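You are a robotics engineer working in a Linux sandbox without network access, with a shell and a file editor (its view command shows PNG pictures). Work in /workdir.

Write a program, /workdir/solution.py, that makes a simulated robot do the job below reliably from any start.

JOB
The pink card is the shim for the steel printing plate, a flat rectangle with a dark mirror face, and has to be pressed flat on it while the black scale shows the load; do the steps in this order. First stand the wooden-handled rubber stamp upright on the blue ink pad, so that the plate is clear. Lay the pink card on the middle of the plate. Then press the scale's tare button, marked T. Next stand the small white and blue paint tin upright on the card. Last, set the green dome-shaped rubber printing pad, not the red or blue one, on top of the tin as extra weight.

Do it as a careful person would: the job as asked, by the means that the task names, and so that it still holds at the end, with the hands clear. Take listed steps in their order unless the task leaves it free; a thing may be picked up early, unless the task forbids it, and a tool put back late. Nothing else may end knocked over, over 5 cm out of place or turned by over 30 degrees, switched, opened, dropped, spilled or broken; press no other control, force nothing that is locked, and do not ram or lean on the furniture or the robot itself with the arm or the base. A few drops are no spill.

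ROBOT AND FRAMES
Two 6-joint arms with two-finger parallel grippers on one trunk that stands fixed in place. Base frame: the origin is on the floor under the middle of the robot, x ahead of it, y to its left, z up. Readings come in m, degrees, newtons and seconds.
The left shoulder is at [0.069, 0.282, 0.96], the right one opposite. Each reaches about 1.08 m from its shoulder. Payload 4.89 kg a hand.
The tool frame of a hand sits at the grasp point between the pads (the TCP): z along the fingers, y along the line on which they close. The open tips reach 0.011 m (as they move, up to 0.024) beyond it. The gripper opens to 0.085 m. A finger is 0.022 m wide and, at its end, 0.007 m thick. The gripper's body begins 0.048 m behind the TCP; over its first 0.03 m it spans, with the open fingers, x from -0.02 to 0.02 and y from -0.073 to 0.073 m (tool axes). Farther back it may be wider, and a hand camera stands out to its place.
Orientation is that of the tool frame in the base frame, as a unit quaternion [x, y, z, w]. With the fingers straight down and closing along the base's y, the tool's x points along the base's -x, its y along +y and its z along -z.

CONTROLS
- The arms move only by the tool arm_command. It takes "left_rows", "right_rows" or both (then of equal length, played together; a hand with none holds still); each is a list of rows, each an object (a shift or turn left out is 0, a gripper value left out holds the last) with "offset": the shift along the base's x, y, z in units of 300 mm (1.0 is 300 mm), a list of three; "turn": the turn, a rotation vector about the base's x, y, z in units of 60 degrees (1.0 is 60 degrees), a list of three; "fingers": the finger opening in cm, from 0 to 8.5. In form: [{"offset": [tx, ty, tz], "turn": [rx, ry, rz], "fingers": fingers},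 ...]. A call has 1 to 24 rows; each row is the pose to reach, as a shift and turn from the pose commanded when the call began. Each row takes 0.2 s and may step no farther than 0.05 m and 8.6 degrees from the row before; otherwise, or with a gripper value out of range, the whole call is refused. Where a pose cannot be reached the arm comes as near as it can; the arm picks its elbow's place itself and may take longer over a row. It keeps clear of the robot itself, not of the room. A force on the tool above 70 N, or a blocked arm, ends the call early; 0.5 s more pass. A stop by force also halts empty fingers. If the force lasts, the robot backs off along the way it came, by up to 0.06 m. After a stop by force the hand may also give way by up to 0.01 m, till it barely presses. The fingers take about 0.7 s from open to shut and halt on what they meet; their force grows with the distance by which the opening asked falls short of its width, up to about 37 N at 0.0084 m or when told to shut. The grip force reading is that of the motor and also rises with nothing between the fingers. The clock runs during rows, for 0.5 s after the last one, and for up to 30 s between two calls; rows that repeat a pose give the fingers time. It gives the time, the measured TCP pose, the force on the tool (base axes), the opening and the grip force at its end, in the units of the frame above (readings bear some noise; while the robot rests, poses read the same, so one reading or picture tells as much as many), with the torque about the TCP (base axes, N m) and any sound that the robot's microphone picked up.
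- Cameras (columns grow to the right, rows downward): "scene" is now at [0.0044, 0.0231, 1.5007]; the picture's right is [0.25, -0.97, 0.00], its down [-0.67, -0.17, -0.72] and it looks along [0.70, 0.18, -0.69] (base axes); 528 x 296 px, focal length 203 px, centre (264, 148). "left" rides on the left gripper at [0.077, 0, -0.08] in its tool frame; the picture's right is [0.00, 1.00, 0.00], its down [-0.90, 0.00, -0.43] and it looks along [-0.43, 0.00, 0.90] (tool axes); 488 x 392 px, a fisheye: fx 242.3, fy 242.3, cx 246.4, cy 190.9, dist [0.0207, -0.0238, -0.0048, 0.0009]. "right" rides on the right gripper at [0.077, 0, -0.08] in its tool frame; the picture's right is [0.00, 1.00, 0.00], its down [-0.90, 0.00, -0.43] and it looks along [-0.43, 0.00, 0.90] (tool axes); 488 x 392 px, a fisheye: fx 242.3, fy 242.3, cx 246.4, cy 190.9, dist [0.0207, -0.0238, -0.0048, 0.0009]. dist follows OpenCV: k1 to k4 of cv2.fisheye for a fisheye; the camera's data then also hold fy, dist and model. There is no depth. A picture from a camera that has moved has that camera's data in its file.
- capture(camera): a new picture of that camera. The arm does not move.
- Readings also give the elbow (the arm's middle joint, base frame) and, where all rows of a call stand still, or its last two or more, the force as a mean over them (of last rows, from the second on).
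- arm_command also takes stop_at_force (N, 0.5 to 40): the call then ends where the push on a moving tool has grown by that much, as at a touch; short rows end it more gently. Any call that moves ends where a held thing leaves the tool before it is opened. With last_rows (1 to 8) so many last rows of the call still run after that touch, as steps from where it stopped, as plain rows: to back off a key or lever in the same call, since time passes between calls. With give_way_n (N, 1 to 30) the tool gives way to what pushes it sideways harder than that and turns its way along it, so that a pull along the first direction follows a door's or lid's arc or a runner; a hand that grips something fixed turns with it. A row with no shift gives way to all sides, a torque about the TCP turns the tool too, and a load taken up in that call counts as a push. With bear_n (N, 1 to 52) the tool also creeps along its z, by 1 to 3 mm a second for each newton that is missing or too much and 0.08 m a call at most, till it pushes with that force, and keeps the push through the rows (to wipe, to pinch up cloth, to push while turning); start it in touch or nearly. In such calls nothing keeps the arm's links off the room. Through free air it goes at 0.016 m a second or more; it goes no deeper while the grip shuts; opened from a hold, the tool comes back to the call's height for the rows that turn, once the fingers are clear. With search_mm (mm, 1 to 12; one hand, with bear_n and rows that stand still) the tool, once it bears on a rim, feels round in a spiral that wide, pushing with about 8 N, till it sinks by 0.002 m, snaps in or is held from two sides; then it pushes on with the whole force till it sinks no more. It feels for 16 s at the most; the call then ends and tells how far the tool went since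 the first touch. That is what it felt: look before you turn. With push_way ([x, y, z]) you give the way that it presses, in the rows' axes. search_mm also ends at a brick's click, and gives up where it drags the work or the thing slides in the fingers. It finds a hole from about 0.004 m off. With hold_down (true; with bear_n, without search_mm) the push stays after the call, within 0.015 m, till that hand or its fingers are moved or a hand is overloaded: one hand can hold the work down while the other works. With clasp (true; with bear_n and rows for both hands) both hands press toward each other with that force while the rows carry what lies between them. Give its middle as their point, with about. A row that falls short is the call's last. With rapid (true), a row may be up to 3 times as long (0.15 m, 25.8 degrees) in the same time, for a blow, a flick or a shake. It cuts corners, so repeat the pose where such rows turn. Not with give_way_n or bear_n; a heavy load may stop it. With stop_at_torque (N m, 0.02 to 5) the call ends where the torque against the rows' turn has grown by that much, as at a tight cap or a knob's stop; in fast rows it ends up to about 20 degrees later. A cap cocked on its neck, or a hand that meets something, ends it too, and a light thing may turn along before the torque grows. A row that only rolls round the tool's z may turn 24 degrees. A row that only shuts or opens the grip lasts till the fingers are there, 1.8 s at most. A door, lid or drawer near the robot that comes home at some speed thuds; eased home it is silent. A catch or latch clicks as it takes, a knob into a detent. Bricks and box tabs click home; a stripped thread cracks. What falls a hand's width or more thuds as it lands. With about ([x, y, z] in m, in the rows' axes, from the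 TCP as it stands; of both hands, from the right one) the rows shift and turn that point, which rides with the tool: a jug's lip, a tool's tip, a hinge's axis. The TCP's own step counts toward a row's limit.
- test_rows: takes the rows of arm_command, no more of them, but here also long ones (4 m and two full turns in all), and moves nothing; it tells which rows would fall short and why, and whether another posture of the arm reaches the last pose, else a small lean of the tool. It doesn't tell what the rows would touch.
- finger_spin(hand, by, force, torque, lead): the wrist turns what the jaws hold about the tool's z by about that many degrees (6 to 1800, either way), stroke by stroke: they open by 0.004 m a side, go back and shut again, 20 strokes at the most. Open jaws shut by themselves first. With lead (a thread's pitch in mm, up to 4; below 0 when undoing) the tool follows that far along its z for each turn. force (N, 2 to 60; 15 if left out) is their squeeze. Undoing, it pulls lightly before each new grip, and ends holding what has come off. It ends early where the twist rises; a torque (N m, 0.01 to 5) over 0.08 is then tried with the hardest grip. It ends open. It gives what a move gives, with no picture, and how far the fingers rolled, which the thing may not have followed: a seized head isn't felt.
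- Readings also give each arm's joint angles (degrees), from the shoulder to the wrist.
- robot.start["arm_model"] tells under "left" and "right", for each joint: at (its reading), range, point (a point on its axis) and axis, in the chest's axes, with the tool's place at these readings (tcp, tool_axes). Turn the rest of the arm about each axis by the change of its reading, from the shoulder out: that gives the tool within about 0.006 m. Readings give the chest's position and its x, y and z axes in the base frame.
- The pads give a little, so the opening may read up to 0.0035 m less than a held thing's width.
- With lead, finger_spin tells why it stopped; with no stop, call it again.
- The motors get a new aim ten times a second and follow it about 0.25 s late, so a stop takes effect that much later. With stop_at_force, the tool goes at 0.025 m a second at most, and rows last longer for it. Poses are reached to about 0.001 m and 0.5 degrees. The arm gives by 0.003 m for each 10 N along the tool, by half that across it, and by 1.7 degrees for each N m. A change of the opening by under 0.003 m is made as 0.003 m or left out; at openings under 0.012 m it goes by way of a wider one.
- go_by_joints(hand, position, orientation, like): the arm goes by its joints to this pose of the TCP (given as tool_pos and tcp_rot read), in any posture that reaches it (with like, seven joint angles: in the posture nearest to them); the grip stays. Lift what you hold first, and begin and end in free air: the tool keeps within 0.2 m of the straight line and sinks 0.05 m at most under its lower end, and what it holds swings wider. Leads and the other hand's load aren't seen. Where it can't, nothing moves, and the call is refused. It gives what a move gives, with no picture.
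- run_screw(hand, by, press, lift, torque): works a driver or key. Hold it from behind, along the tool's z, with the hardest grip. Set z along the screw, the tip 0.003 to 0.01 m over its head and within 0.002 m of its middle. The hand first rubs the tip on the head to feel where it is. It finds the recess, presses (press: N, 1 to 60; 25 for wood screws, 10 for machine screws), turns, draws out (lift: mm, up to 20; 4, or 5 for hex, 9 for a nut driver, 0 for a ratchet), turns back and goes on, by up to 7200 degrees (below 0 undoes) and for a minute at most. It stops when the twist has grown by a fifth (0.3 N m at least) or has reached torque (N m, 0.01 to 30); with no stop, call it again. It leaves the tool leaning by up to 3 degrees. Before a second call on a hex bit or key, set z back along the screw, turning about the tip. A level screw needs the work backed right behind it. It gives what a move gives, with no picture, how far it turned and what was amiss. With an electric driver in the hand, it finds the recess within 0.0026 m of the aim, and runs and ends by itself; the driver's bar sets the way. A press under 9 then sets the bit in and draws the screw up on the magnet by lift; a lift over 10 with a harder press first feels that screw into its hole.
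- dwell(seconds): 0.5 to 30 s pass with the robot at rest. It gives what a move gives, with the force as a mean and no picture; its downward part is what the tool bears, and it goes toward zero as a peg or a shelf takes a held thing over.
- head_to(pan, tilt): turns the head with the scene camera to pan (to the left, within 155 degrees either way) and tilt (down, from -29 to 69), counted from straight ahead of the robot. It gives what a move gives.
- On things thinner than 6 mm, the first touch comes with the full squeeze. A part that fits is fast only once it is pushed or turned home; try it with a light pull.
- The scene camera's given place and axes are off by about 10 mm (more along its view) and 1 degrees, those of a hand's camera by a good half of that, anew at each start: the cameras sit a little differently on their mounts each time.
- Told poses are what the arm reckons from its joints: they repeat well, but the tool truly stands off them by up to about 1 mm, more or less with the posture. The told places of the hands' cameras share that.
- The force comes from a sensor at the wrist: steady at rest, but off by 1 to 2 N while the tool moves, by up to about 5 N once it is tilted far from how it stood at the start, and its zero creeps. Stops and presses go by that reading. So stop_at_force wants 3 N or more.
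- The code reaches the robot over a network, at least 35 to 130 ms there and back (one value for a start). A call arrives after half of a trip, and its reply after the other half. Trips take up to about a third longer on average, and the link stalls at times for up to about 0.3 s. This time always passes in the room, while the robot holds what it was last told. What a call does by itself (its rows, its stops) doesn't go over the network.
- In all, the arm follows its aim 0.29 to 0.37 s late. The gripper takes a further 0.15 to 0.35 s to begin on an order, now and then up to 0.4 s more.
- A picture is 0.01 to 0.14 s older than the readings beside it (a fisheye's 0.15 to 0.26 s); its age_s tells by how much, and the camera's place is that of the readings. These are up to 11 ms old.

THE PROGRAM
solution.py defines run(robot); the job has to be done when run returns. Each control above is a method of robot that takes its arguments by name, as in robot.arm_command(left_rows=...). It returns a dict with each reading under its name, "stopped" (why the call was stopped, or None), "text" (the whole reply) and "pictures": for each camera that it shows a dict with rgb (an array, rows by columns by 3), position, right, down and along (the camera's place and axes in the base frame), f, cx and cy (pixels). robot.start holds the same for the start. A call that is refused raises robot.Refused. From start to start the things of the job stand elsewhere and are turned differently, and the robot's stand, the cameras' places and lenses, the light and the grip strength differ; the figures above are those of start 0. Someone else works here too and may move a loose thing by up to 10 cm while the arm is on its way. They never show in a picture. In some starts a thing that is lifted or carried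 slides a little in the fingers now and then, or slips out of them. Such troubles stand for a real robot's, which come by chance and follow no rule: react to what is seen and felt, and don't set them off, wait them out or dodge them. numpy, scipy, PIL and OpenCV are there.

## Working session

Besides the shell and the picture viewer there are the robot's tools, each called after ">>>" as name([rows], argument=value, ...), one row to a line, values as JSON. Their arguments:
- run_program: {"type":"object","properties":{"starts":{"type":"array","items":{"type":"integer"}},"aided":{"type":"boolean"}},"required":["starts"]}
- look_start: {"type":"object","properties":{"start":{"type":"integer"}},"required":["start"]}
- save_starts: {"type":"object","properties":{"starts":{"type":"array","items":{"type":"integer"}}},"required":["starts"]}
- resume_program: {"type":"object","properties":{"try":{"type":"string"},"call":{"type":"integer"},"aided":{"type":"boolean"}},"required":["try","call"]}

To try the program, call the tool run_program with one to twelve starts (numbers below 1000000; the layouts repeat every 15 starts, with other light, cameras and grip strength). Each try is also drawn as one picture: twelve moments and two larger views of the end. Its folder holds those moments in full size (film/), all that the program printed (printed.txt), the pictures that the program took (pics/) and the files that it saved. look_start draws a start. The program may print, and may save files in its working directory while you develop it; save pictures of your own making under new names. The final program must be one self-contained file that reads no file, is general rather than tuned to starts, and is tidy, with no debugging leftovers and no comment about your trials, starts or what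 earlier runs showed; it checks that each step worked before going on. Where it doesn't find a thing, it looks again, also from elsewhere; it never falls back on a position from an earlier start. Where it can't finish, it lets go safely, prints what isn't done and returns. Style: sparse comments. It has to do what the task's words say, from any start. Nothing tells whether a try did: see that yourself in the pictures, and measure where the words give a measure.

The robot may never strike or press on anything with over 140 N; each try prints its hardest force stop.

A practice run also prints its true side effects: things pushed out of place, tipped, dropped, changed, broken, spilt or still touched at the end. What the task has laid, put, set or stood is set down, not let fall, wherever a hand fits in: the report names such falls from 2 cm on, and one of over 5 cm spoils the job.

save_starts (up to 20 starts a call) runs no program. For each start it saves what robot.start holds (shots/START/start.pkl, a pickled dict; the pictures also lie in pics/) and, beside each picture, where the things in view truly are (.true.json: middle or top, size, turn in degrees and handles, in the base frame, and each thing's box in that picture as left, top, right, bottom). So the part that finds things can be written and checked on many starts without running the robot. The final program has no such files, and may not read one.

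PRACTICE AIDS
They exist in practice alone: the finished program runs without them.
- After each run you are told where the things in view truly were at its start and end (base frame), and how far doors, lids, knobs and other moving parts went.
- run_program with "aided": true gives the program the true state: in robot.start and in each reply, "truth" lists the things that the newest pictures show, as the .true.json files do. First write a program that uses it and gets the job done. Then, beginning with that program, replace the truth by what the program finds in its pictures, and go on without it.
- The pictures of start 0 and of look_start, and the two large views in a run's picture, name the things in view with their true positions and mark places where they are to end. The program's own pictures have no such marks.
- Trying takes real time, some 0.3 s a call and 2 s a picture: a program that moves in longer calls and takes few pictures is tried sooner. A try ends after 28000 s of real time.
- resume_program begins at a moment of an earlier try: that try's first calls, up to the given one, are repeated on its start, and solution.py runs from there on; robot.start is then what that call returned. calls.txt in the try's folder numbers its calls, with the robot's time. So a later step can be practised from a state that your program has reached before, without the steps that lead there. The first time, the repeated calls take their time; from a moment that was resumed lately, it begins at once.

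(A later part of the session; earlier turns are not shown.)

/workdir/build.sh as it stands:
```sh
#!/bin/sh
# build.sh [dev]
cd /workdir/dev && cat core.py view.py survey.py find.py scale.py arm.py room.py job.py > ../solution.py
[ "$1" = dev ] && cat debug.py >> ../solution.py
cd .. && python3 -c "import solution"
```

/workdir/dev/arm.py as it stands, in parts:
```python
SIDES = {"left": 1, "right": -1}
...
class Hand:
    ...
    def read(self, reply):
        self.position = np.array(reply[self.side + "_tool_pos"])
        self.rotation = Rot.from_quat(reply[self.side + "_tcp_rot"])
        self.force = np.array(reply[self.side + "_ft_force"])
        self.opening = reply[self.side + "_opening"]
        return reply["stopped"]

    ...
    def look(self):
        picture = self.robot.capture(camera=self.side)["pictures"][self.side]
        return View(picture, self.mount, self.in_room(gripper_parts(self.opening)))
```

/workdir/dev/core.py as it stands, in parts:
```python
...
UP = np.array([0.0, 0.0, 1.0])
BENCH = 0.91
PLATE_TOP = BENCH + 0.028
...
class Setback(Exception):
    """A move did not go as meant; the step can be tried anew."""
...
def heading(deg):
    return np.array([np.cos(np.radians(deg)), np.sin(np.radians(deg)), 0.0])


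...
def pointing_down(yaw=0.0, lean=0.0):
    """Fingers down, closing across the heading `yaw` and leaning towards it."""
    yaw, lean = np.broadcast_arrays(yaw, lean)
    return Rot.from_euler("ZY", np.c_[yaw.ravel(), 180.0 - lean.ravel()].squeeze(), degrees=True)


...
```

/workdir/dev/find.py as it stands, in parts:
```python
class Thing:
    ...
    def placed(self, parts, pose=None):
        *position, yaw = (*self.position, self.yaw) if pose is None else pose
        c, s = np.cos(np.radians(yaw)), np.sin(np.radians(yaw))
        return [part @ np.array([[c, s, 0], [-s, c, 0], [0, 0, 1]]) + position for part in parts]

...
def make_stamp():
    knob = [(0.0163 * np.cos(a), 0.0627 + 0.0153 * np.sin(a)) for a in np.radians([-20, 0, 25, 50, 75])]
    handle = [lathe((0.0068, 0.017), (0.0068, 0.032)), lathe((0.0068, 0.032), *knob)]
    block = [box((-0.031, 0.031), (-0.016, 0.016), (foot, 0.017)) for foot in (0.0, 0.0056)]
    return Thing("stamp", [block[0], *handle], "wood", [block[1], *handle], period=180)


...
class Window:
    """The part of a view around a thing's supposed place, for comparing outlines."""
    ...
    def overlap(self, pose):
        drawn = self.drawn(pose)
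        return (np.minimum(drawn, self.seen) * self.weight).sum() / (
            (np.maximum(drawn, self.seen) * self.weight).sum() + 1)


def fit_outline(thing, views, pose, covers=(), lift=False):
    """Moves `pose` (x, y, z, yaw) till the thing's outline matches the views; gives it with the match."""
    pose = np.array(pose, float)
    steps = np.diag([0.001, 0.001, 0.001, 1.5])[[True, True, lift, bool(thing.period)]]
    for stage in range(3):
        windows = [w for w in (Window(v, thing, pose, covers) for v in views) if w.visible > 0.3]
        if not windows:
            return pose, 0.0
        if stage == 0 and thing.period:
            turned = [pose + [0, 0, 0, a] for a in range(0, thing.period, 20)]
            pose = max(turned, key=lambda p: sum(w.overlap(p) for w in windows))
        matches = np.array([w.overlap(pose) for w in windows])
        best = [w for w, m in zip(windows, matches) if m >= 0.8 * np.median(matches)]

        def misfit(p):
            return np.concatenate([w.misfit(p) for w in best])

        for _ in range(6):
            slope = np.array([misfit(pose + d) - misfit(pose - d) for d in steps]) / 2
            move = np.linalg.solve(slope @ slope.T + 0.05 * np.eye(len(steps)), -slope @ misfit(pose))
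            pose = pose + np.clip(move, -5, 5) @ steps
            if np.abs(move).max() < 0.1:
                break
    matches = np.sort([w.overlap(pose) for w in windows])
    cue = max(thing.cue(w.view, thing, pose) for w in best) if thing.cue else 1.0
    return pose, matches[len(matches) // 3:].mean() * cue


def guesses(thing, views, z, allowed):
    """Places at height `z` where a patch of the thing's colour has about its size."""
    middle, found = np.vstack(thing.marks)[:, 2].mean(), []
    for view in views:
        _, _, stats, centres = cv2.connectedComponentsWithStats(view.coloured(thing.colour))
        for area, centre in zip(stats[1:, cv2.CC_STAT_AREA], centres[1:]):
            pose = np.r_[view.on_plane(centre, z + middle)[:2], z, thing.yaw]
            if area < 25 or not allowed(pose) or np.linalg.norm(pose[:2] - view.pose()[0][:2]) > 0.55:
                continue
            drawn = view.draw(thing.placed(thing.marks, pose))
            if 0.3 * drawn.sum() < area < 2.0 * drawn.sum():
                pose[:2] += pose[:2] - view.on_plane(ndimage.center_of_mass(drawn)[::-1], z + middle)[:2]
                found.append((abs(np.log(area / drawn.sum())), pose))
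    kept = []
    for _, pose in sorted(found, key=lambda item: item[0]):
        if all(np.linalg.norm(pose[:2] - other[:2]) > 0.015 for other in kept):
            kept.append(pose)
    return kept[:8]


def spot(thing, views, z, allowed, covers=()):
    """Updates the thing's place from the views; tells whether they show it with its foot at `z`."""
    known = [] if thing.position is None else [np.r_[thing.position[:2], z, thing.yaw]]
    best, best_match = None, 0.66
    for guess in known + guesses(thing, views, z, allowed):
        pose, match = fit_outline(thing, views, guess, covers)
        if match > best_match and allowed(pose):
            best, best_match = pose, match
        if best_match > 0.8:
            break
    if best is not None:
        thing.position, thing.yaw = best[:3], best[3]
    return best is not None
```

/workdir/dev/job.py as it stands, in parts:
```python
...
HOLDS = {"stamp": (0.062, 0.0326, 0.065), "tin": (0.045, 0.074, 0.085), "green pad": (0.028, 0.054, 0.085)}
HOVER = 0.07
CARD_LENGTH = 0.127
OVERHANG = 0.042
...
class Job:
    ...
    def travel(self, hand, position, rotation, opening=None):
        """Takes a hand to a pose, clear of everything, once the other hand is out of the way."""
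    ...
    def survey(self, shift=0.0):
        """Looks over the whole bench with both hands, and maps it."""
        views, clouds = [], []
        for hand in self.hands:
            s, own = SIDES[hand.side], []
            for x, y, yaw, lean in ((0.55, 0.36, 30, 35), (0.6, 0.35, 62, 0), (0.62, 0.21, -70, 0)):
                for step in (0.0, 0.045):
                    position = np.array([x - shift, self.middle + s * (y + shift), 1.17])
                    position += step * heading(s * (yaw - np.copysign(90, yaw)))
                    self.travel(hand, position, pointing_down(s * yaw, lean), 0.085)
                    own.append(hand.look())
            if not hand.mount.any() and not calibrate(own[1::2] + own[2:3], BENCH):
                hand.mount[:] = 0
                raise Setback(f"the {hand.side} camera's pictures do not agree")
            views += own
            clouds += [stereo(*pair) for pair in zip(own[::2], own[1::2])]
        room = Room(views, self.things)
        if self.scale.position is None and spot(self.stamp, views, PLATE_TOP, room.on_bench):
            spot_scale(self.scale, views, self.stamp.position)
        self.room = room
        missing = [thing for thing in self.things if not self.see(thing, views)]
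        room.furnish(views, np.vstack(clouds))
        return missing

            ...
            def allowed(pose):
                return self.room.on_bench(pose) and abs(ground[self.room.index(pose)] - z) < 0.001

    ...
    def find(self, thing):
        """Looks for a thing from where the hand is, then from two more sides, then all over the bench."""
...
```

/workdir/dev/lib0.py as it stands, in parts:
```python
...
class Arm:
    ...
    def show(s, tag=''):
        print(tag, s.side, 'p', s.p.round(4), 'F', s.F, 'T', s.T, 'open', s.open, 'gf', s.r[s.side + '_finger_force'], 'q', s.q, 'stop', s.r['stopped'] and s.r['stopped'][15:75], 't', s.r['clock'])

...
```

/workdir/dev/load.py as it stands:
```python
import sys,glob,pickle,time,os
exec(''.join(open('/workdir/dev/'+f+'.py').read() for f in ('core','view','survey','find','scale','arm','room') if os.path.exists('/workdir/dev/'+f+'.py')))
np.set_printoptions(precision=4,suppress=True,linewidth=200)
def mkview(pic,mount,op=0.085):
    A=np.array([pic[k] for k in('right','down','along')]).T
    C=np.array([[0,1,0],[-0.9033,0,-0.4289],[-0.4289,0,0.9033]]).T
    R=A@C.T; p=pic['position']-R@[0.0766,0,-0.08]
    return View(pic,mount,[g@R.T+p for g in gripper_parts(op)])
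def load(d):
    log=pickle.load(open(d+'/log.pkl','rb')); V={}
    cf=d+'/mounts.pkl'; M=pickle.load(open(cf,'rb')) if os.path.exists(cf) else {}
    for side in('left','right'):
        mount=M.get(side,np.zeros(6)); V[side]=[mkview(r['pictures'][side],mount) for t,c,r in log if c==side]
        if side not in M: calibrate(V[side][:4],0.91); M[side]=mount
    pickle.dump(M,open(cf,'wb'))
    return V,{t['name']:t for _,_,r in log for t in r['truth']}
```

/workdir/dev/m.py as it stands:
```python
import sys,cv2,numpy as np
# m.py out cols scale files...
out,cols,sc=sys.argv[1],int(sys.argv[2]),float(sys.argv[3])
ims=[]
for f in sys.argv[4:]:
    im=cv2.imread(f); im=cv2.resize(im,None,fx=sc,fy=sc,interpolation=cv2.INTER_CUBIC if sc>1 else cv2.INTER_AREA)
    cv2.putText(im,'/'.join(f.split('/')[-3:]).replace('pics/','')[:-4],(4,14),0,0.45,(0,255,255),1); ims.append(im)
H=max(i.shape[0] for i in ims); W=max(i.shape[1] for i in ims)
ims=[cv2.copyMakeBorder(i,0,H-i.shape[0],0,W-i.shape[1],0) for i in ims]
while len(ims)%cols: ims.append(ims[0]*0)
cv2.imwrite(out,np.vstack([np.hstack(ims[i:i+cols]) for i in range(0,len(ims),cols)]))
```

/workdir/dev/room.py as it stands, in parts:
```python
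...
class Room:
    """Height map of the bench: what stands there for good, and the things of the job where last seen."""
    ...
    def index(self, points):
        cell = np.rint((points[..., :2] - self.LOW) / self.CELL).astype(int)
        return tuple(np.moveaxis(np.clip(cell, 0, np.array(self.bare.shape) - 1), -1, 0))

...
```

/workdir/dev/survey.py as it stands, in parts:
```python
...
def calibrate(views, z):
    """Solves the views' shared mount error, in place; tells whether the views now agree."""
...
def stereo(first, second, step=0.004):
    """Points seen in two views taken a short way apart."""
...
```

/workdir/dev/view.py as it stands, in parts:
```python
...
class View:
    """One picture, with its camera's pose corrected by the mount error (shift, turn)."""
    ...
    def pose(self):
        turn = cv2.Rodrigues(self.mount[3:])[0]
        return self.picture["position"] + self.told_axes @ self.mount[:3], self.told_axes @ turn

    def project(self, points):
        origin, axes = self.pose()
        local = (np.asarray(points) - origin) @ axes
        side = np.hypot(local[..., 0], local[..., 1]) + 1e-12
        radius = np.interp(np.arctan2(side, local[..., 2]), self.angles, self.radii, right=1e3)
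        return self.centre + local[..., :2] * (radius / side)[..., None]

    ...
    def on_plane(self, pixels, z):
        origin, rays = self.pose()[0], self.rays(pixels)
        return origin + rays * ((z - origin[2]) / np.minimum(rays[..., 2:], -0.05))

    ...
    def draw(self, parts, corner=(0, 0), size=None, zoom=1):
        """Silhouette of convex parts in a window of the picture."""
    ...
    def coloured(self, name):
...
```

```bash
cd /workdir && ls -t runs | head -3; d=runs/$(ls -t runs | head -1); ls $d; cut -c1-220 $d/log.txt | head -150
```

```text
008_start39
006_start42
006_start38
calls.txt
film
film.png
log.pkl
log.txt
pics
printed.txt
solution.py
  0   0.0 SURVEY
  1   2.5   cmd right 9 {} [0.4195, -0.6201, 1.1701] F [0.8, -0.4, -0.7] T [0.05, 0.12, -0.02] op 0.0853 0.0 
  2   4.3   cmd left 6 {} [0.5493, 0.4239, 1.1707] F [-1.5, 1.6, -0.6] T [-0.18, -0.2, -0.16] op 0.0853 0.1 
  3   4.3   look left 0
  4   5.5   cmd left 2 {} [0.5725, 0.3863, 1.1693] F [-1.7, 1.6, 0.0] T [-0.2, -0.18, -0.18] op 0.0853 0.0 
  5   5.5   look left 1
  6   7.5   cmd left 6 {} [0.6003, 0.4146, 1.1702] F [-0.8, 0.1, 0.4] T [-0.03, -0.11, 0.0] op 0.0853 0.1 
  7   7.5   look left 2
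  8   8.8   cmd left 2 {} [0.6401, 0.3939, 1.17] F [-1.2, 0.1, 0.2] T [0.0, -0.15, -0.02] op 0.0853 0.0 
  9   8.8   look left 3
 10  12.9   cmd left 17 {} [0.6199, 0.275, 1.1699] F [-0.1, 0.3, 0.0] T [-0.03, -0.02, 0.0] op 0.0853 0.0 
 11  12.9   look left 4
 12  14.1   cmd left 2 {} [0.6618, 0.2898, 1.1705] F [-0.6, -0.5, 0.2] T [0.08, -0.06, 0.01] op 0.0853 0.1 
 13  14.1   look left 5
 14  25.8   cmd left 12 {} [0.42, 0.62, 1.1691] F [-0.7, -0.1, 0.5] T [0.03, -0.09, 0.0] op 0.0853 0.1 
 15  29.0   cmd right 9 {} [0.5507, -0.2959, 1.1702] F [-0.4, 0.0, -0.3] T [0.02, -0.04, 0.0] op 0.0853 0.0 
 16  29.0   look right 6
 17  31.0   cmd right 2 {} [0.5722, -0.2558, 1.1699] F [-0.6, -1.8, -0.2] T [0.25, -0.06, 0.12] op 0.0853 0.0 
 18  31.0   look right 7
 19  33.0   cmd right 6 {} [0.6004, -0.2849, 1.17] F [0.7, -0.1, -0.2] T [-0.01, 0.1, 0.0] op 0.0853 0.1 
 20  33.0   look right 8
 21  34.2   cmd right 2 {} [0.6392, -0.2644, 1.1694] F [-0.7, 0.7, 0.3] T [-0.1, -0.11, 0.0] op 0.0853 0.1 
 22  34.2   look right 9
 23  38.4   cmd right 17 {} [0.6205, -0.1454, 1.1705] F [0.3, -0.1, -0.6] T [-0.01, 0.03, -0.01] op 0.0853 0.0 
 24  38.4   look right 10
 25  39.7   cmd right 2 {} [0.6618, -0.1601, 1.1704] F [0.9, -0.8, 0.0] T [0.09, 0.12, -0.01] op 0.0853 0.1 
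 26  39.7   look right 11
 26  39.7 SEE scale False None 0.0  0.0s
 26  39.7 SEE ink pad True [ 0.6699 -0.2065  0.91  ] 85.5 err [-0.1  1.5] -0.5 true [ 0.67  -0.208  0.924] tilt None 0.6s
 26  39.7 SEE card True [ 0.3615 -0.1219  0.91  ] 131.2 err [-4.5  2.1] 0.2 true [ 0.366 -0.124  0.911] tilt 0 0.3s
 26  39.7 SEE stamp True [0.5492 0.0888 0.91  ] 192.7 err [-0.8 15.8] -77.3 true [0.55  0.073 0.977] tilt 0 4.0s
 26  39.7 SEE tin True [0.6037 0.369  0.91  ] 0.0 err [-0.3 -0. ] 0.0 true [0.604 0.369 0.946] tilt 0 0.3s
 26  39.7 SEE green pad True [0.3553 0.2492 0.91  ] 0.0 err [-6.7 12.2] 0.0 true [0.362 0.237 0.938] tilt 0 0.2s
 26  39.7 SURVEY 
 27  64.3   cmd right 24 {} [0.448, -0.5672, 1.1695] F [1.2, -0.1, 0.3] T [0.0, 0.18, 0.0] op 0.0853 0.1 
 28  65.6   cmd right 3 {} [0.4197, -0.6199, 1.1699] F [0.9, -0.6, -0.5] T [0.09, 0.13, 0.0] op 0.0853 0.0 
 29  68.1   cmd left 9 {} [0.4708, 0.5045, 1.1704] F [-1.5, 2.0, -0.6] T [-0.23, -0.2, -0.22] op 0.0853 0.2 
 30  68.1   look left 12
 31  69.8   cmd left 4 {} [0.4931, 0.4659, 1.1698] F [-1.4, 1.3, -0.6] T [-0.18, -0.2, -0.16] op 0.0853 0.1 
 32  69.8   look left 13
 33  73.2   cmd left 13 {} [0.519, 0.4951, 1.1708] F [-0.5, 0.3, 0.5] T [-0.06, -0.06, -0.01] op 0.0853 0.2 
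 34  73.2   look left 14
 35  74.8   cmd left 4 {} [0.5599, 0.4736, 1.1699] F [-0.8, 0.6, 0.0] T [-0.09, -0.11, -0.01] op 0.0853 0.2 
 36  74.8   look left 15
 37  80.4   cmd left 24 {} [0.5398, 0.355, 1.1696] F [-0.2, 0.5, 0.4] T [-0.04, -0.02, 0.02] op 0.0853 0.0 
 38  80.4   look left 16
 39  82.0   cmd left 4 {} [0.5831, 0.3697, 1.1696] F [-1.3, -0.6, 0.2] T [0.09, -0.17, 0.0] op 0.0853 0.0 
 40  82.0   look left 17
 41  88.0   cmd left 17 {} [0.4194, 0.6197, 1.1708] F [-0.3, -0.5, 0.1] T [0.11, -0.03, 0.0] op 0.0853 0.0 
 42  91.4   cmd right 14 {} [0.47, -0.3752, 1.1703] F [0.2, -1.0, -0.3] T [0.15, 0.01, 0.04] op 0.0853 0.1 
 43  91.4   look right 18
 44  93.1   cmd right 4 {} [0.4923, -0.336, 1.1698] F [0.4, -1.6, -0.2] T [0.24, 0.05, 0.08] op 0.0853 0.1 
 45  93.1   look right 19
 46  96.5   cmd right 13 {} [0.5208, -0.3652, 1.1704] F [0.7, -0.3, -0.1] T [0.02, 0.09, -0.01] op 0.0853 0.1 
 47  96.5   look right 20
 48  98.2   cmd right 4 {} [0.5596, -0.3444, 1.1698] F [1.0, -0.2, -0.2] T [0.01, 0.14, 0.0] op 0.0853 0.2 
 49  98.2   look right 21
 50 103.8   cmd right 24 {} [0.5404, -0.2251, 1.1696] F [1.5, -0.4, 0.2] T [0.04, 0.21, -0.01] op 0.0853 0.2 
 51 103.8   look right 22
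 52 105.6   cmd right 4 {} [0.5818, -0.2408, 1.1703] F [1.1, -0.1, -0.8] T [0.0, 0.15, 0.0] op 0.0853 0.1 
 53 105.6   look right 23
 53 105.6 SEE scale False None 0.0  0.0s
 53 105.6 SEE ink pad True [ 0.6716 -0.2063  0.91  ] 85.4 err [1.6 1.7] -0.6 true [ 0.67  -0.208  0.924] tilt None 0.6s
 53 105.6 SEE card True [ 0.3634 -0.1197  0.91  ] 131.0 err [-2.6  4.3] -0.0 true [ 0.366 -0.124  0.911] tilt 0 0.4s
 53 105.6 SEE stamp True [0.5523 0.12   0.91  ] 269.0 err [ 2.3 47. ] -1.0 true [0.55  0.073 0.977] tilt 0 4.5s
 53 105.6 SEE tin True [0.6026 0.3694 0.91  ] 0.0 err [-1.4  0.4] 0.0 true [0.604 0.369 0.946] tilt 0 0.3s
 53 105.6 SEE green pad True [0.3608 0.2385 0.91  ] 0.0 err [-1.2  1.5] 0.0 true [0.362 0.237 0.938] tilt 0 0.2s
 53 105.6 LET_GO
 54 125.8   cmd right 22 {} [0.4197, -0.6201, 1.1704] F [0.7, 0.2, -0.3] T [-0.06, 0.09, 0.0] op 0.0853 0.2 
```

```bash
cd /workdir && cat >> dev/load.py <<'EOF'
def looks(d):
    if not d.startswith('runs'): d=sorted(glob.glob('/workdir/runs/*_start'+d))[-1]
    L=pickle.load(open(d+'/log.pkl','rb'))
    for l in L['looks']: l['view']=View(l['picture'],l['mount'],l['gripper'])
    return L['looks'],L['room']
def crop(v,p,r=0.06,n=130,col=None,parts=None):
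    c=v.project(p); s=max(np.linalg.norm(v.project(p+d)-c) for d in np.eye(3)*r); s=int(min(s,300)); c=np.clip(c,-200,700).astype(int)
    cut=lambda im: cv2.resize(cv2.copyMakeBorder(im,600,600,600,600,0)[600+c[1]-s:600+c[1]+s,600+c[0]-s:600+c[0]+s],(n,n),interpolation=cv2.INTER_LINEAR)
    im=cut(np.ascontiguousarray(v.rgb[:,:,::-1]))
    if col:
        d=v.draw(parts) if parts else v.open_sight*0
        im=np.vstack([im,cut(np.dstack([(1-v.open_sight)*160,d*255,v.coloured(col)*255]).astype(np.uint8))])
    return im
def sheet(ims,cols,out='/workdir/v/a.png'):
    ims=list(ims)+[ims[0]*0]*(-len(ims)%cols)
    cv2.imwrite(out,np.vstack([np.hstack(ims[i:i+cols]) for i in range(0,len(ims),cols)]))
EOF
cat > dev/t1.py <<'EOF'
exec(open('dev/load.py').read())
L,_=looks('39'); th=make_stamp(); pose=np.array([0.55,0.073,PLATE_TOP,90])
views=[l['view'] for l in L[:12]]
print([l['mount'].round(4) for l in L[::6]])
print(fit_outline(th,views,pose)); print(guesses(th,views,PLATE_TOP,lambda p:0.3<p[0]<0.92))
print([(round(w.visible,2),round(w.overlap(pose),2)) for w in [Window(v,th,pose,()) for v in views]])
sheet([crop(v,pose[:3]+0.04*UP,0.08,150,'wood',th.placed(th.marks,pose)) for v in views],12)
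EOF
python3 dev/t1.py; python3 dev/m.py v/b.png 3 0.9 runs/008_start39/pics/0{03,07,11,16,20,24}_*.png
```

```text
[array([ 0.0005,  0.0009, -0.0037, -0.0055,  0.0044,  0.0061]), array([-0.0048,  0.004 ,  0.0018, -0.0089, -0.0048,  0.0106]), array([ 0.0005,  0.0009, -0.0037, -0.0055,  0.0044,  0.0061]), array([-0.0048,  0.004 ,  0.0018, -0.0089, -0.0048,  0.0106])]
(array([ 0.5479,  0.0849,  0.938 , 85.5087]), np.float32(0.87470275))
[array([0.8939, 0.156 , 0.938 , 0.    ]), array([ 0.8823, -0.5019,  0.938 ,  0.    ]), array([0.8818, 0.6391, 0.938 , 0.    ]), array([0.8832, 0.1945, 0.938 , 0.    ]), array([0.8847, 0.0187, 0.938 , 0.    ]), array([ 0.871, -0.512,  0.938,  0.   ]), array([0.8751, 0.6676, 0.938 , 0.    ]), array([ 0.869 , -0.1652,  0.938 ,  0.    ])]
[(np.float32(0.0), np.float32(0.0)), (np.float32(0.0), np.float32(0.0)), (np.float32(0.0), np.float32(0.0)), (np.float32(0.0), np.float32(0.0)), (np.float32(0.44), np.float32(0.82)), (np.float32(0.3), np.float32(0.77)), (np.float32(0.0), np.float32(0.0)), (np.float32(0.0), np.float32(0.0)), (np.float32(0.0), np.float32(0.0)), (np.float32(0.0), np.float32(0.0)), (np.float32(0.81), np.float32(0.74)), (np.float32(0.0), np.float32(0.0))][ WARN:0@0.031] global loadsave.cpp:275 findDecoder imread_('runs/008_start39/pics/007_*.png'): can't open/read file: check file path/integrity
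Traceback (most recent call last):
  File "/workdir/dev/m.py", line 6, in <module>
    im=cv2.imread(f); im=cv2.resize(im,None,fx=sc,fy=sc,interpolation=cv2.INTER_CUBIC if sc>1 else cv2.INTER_AREA)
                         ~~~~~~~~~~^^^^^^^^^^^^^^^^^^^^^^^^^^^^^^^^^^^^^^^^^^^^^^^^^^^^^^^^^^^^^^^^^^^^^^^^^^^^^^^
cv2.error: OpenCV(4.12.0) /io/opencv/modules/imgproc/src/resize.cpp:4208: error: (-215:Assertion failed) !ssize.empty() in function 'resize'
```

View /workdir/v/a.png

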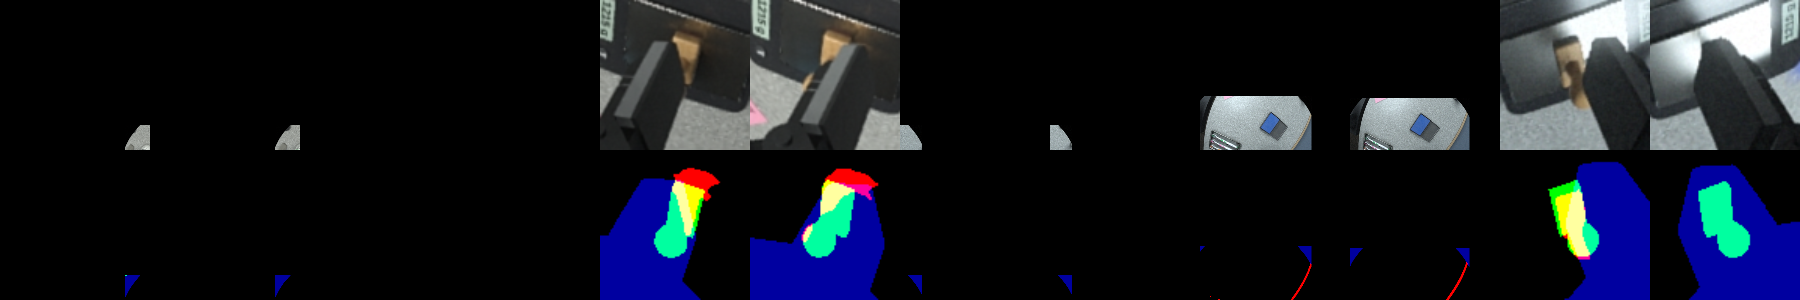

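```bash
cd /workdir && cat > dev/t1.py <<'EOF'
exec(open('dev/load.py').read())
L,R=looks('39')
def hmap(R):
    H=np.maximum(np.maximum(R['tall'],R['low'])-BENCH,0)
    return cv2.resize(cv2.applyColorMap((np.clip(H/0.3,0,1)**0.7*255).astype(np.uint8),cv2.COLORMAP_TURBO)[60:280,50:470],(748,392),interpolation=0)[::-1,::-1]
a=np.hstack([L[i]['view'].rgb[:,:,::-1] for i in (0,6,18)]); b=np.hstack([hmap(R),L[8]['view'].rgb[:,:,::-1]])
b=cv2.copyMakeBorder(b,0,0,0,a.shape[1]-b.shape[1],0)
cv2.imwrite('v/a.png',np.vstack([a,b]))
EOF
python3 dev/t1.py
```

```text
(no output)
```

View /workdir/v/a.png

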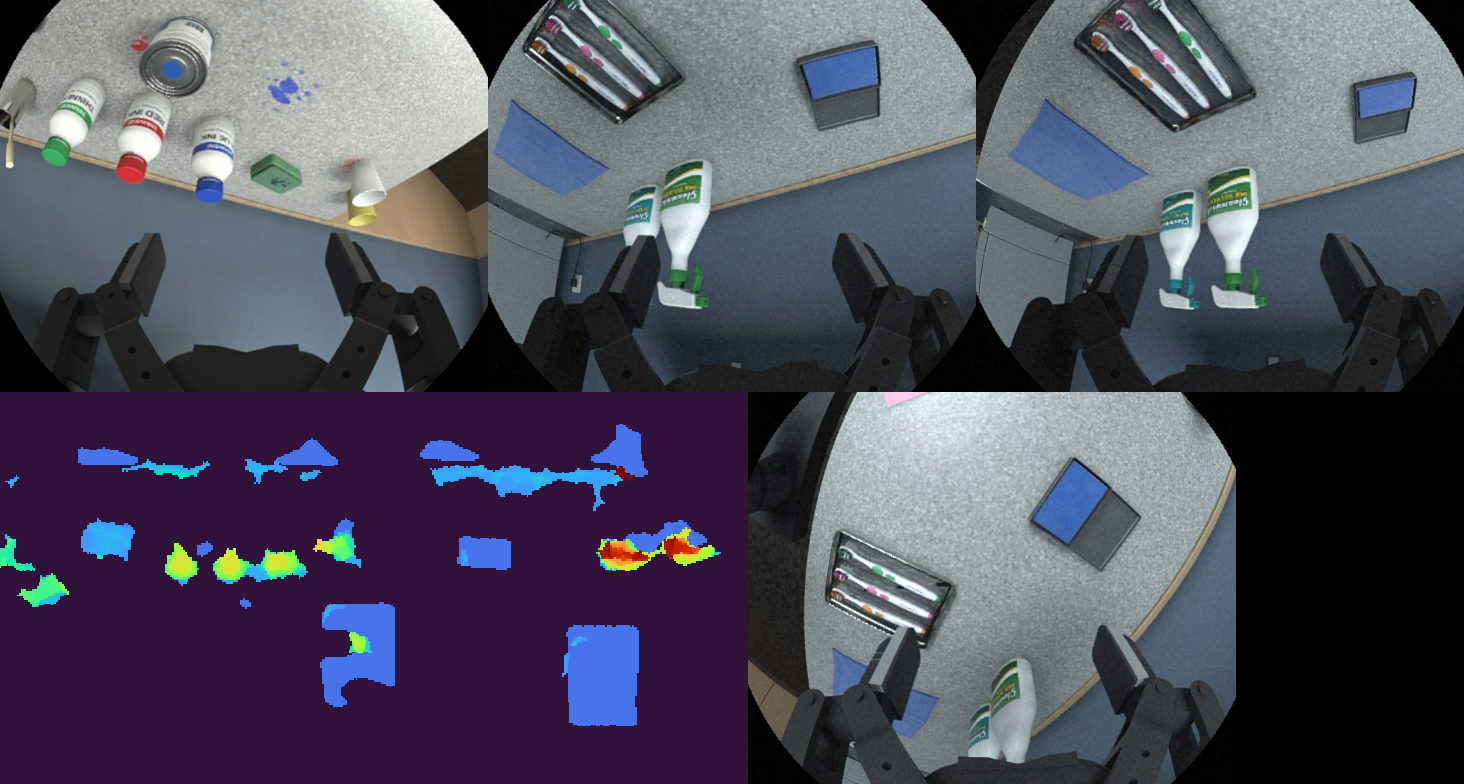

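```bash
cd /workdir && python3 - <<'EOF'
s=open('dev/find.py').read()
s=s.replace('''        for area, centre in zip(stats[1:, cv2.CC_STAT_AREA], centres[1:]):
            pose = np.r_[view.on_plane(centre, z + middle)[:2], z, thing.yaw]
            if area < 25 or not allowed(pose) or np.linalg.norm(pose[:2] - view.pose()[0][:2]) > 0.55:
                continue
            drawn = view.draw(thing.placed(thing.marks, pose))
            if 0.3 * drawn.sum() < area < 2.0 * drawn.sum():
''','''        large = np.flatnonzero(stats[1:, cv2.CC_STAT_AREA] > 25) + 1
        for (_, _, width, height, area), centre in zip(stats[large], centres[large]):
            pose = np.r_[view.on_plane(centre, z + middle)[:2], z, thing.yaw]
            if not allowed(pose) or np.linalg.norm(pose[:2] - view.pose()[0][:2]) > 0.55:
                continue
            drawn = view.draw(thing.placed(thing.marks, pose))
            if 0.3 * drawn.sum() < area < 2.0 * drawn.sum() and max(width, height) < 2.6 * np.sqrt(drawn.sum()):
''')
s=s.replace("def fit_outline(thing, views, pose, covers=(), lift=False):","def fit_outline(thing, views, pose, covers=(), least_visible=0.6, lift=False):")
s=s.replace('''    matches = np.sort([w.overlap(pose) for w in windows])
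    cue''','''    if max(w.visible for w in windows) < least_visible:
        return pose, 0.0
    matches = np.sort([w.overlap(pose) for w in windows])
    cue''')
s=s.replace('''        if not windows:
            return pose, 0.0
''','''        windows = sorted(windows, key=lambda w: -w.visible * w.size.prod() ** 0.25)[:5]
        if not windows:
            return pose, 0.0
''')
s=s.replace('''        best = [w for w, m in zip(windows, matches) if m >= 0.8 * np.median(matches)]
''','''        if matches.max() < (0.25, 0.5, 0.6)[stage]:
            return pose, 0.0
        best = [w for w, m in zip(windows, matches) if m >= 0.8 * np.median(matches)]
''')
s=s.replace('''    known = [] if thing.position is None else [np.r_[thing.position[:2], z, thing.yaw]]
    best, best_match = None, 0.66
    for guess in known + guesses(thing, views, z, allowed):
        pose, match = fit_outline(thing, views, guess, covers)
''','''    known = [] if thing.position is None else [np.r_[thing.position[:2], z, thing.yaw]]
    best, best_match = None, 0.66
    for guess in known + guesses(thing, views, z, allowed):
        pose, match = fit_outline(thing, views, guess, covers, 0.3 if known and guess is known[0] else 0.6)
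''')
open('dev/find.py','w').write(s)
s=open('dev/job.py').read()
s=s.replace('''HOVER = 0.07
''','''# x, distance out from the middle of the work, yaw outwards, lean and number of pictures
STATIONS = ((0.55, 0.36, 30, 35, 2), (0.62, 0.33, 62, 0, 2), (0.52, 0.2, 0, 0, 1), (0.6, 0.07, -75, 0, 2))
HOVER = 0.07
''')
a=s.index('            s, own = SIDES[hand.side], []'); b=s.index('        room = Room(views')
s=s[:a]+'''            s, sets = SIDES[hand.side], []
            for x, y, yaw, lean, count in STATIONS:
                sets.append([])
                for step in 0.045 * np.arange(count):
                    position = np.array([x - shift, self.middle + s * (y + shift), 1.17])
                    position += step * heading(s * (yaw - np.copysign(90, yaw)))
                    self.travel(hand, position, pointing_down(s * yaw, lean), 0.085)
                    sets[-1].append(hand.look())
            if not hand.mount.any() and not calibrate([pictures[0] for pictures in sets], BENCH):
                hand.mount[:] = 0
                raise Setback(f"the {hand.side} camera's pictures do not agree")
            views += sum(sets, [])
            clouds += [stereo(*pair) for pair in sets if len(pair) == 2]
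'''+s[b:]
open('dev/job.py','w').write(s)
EOF
./build.sh dev; rm -f log.txt; cat > show.sh <<'EOF'
#!/bin/sh
# show.sh START [from] [to] : compact log of the latest run of that start
d=$(ls -d /workdir/runs/*_start$1 | tail -1)
awk -v a=${2:-0} -v b=${3:-9999} '$1>=a && $1<=b' $d/log.txt | grep -v '  look ' | sed 's/stop_at_force/saf/; s/ T \[[^]]*\]//; s/, /,/g; s/  */ /g' | cut -c1-${W:-170}
EOF
chmod +x show.sh
```

```text
(no output)
```

>>> run_program(starts=[54], aided=true)

```text
start 54: the program ran to its end; ended at 309 s after 165 calls; force stops 0; side effects: none; picture: runs/009_start54/film.png
truly, at the start (base frame, m): rubber stamp middle [0.55, 0.073, 0.977], turned 90.0 degrees; stamp pad top [0.67, -0.208, 0.924], turned -94.0 degrees; delivery card middle [0.366, -0.124, 0.911], turned -49.0 degrees; steel printing plate middle [0.55, 0.073, 0.933], turned 90.0 degrees; ink scale tare button middle [0.442, 0.018, 0.929], slid to -0.0 (shut 0.0, open 0.002); small enamel tin middle [0.604, 0.369, 0.946], turned 147.0 degrees; spare printing pad middle [0.36, 0.239, 0.938], turned -165.0 degrees; printed green-grip toothbrush middle [0.478, -0.427, 0.923], turned 178.0 degrees; red ink cap middle [0.728, 0.36, 1.033], turned -82.0 degrees; blue ink cap middle [0.728, 0.47, 1.033], turned -90.0 degrees; printed pink-grip toothbrush middle [0.478, -0.467, 0.923], turned 180.0 degrees; ink pad middle [0.706, -0.211, 0.918], turned -94.0 degrees; steel curing tray middle [0.478, -0.467, 0.918], turned 90.0 degrees; thinner cap middle [0.738, 0.25, 1.033], turned -96.0 degrees; red ink bottle middle [0.728, 0.36, 0.974], turned -82.0 degrees; printed orange-grip toothbrush middle [0.478, -0.507, 0.923], turned -178.0 degrees
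truly, at the end (base frame, m): rubber stamp middle [0.669, -0.207, 0.963], turned 88.0 degrees; stamp pad top [0.67, -0.208, 0.924], turned -94.0 degrees; delivery card middle [0.551, 0.075, 0.939], turned 0.0 degrees; steel printing plate middle [0.55, 0.073, 0.933], turned 90.0 degrees; ink scale tare button middle [0.442, 0.018, 0.929], slid to -0.0 (shut 0.0, open 0.002); small enamel tin middle [0.553, 0.076, 0.976], turned 150.0 degrees; spare printing pad middle [0.553, 0.077, 1.04], turned -164.0 degrees; printed orange-grip toothbrush middle [0.478, -0.507, 0.923], turned -178.0 degrees; printed pink-grip toothbrush middle [0.478, -0.467, 0.923], turned 180.0 degrees; steel curing tray middle [0.478, -0.467, 0.918], turned 90.0 degrees; printed green-grip toothbrush middle [0.478, -0.427, 0.923], turned 178.0 degrees; microfibre cloth middle [0.529, -0.811, 0.913], its own corners [[0.394, -0.673, 0.913], [0.39, -0.937, 0.913], [0.657, -0.944, 0.913], [0.66, -0.681, 0.914]], 100% lying open; glass cleaner trigger middle [0.778, -0.643, 1.135], turned to -0.0 degrees (shut 0.0, open 20.0); solvent spray trigger middle [0.758, -0.493, 1.135], turned to -0.0 degrees (shut 0.0, open 20.0); blue ink cap middle [0.728, 0.47, 1.033], turned -90.0 degrees; white mixing cup middle [0.67, 0.78, 0.95], turned 90.0 degrees
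truly, parts that move: ink scale tare button slides from 0 (shut) to 2 (open) mm: -0 at the start, -0 to 1.4 on the way, -0 at the end; glass cleaner trigger turns from 0 (shut) to 20 (open) degrees: -0 at the start, -0 to -0 on the way, -0 at the end; solvent spray trigger turns from 0 (shut) to 20 (open) degrees: -0 at the start, -0 to -0 on the way, -0 at the end; top ink bench drawer slides from 0 (shut) to 475 (open) mm: 0 at the start, 0 to 0 on the way, 0 at the end
the tin is not where it was
the tin is not where it was
the green pad has moved
calls 165, looks 52, clock 309, real 540
```

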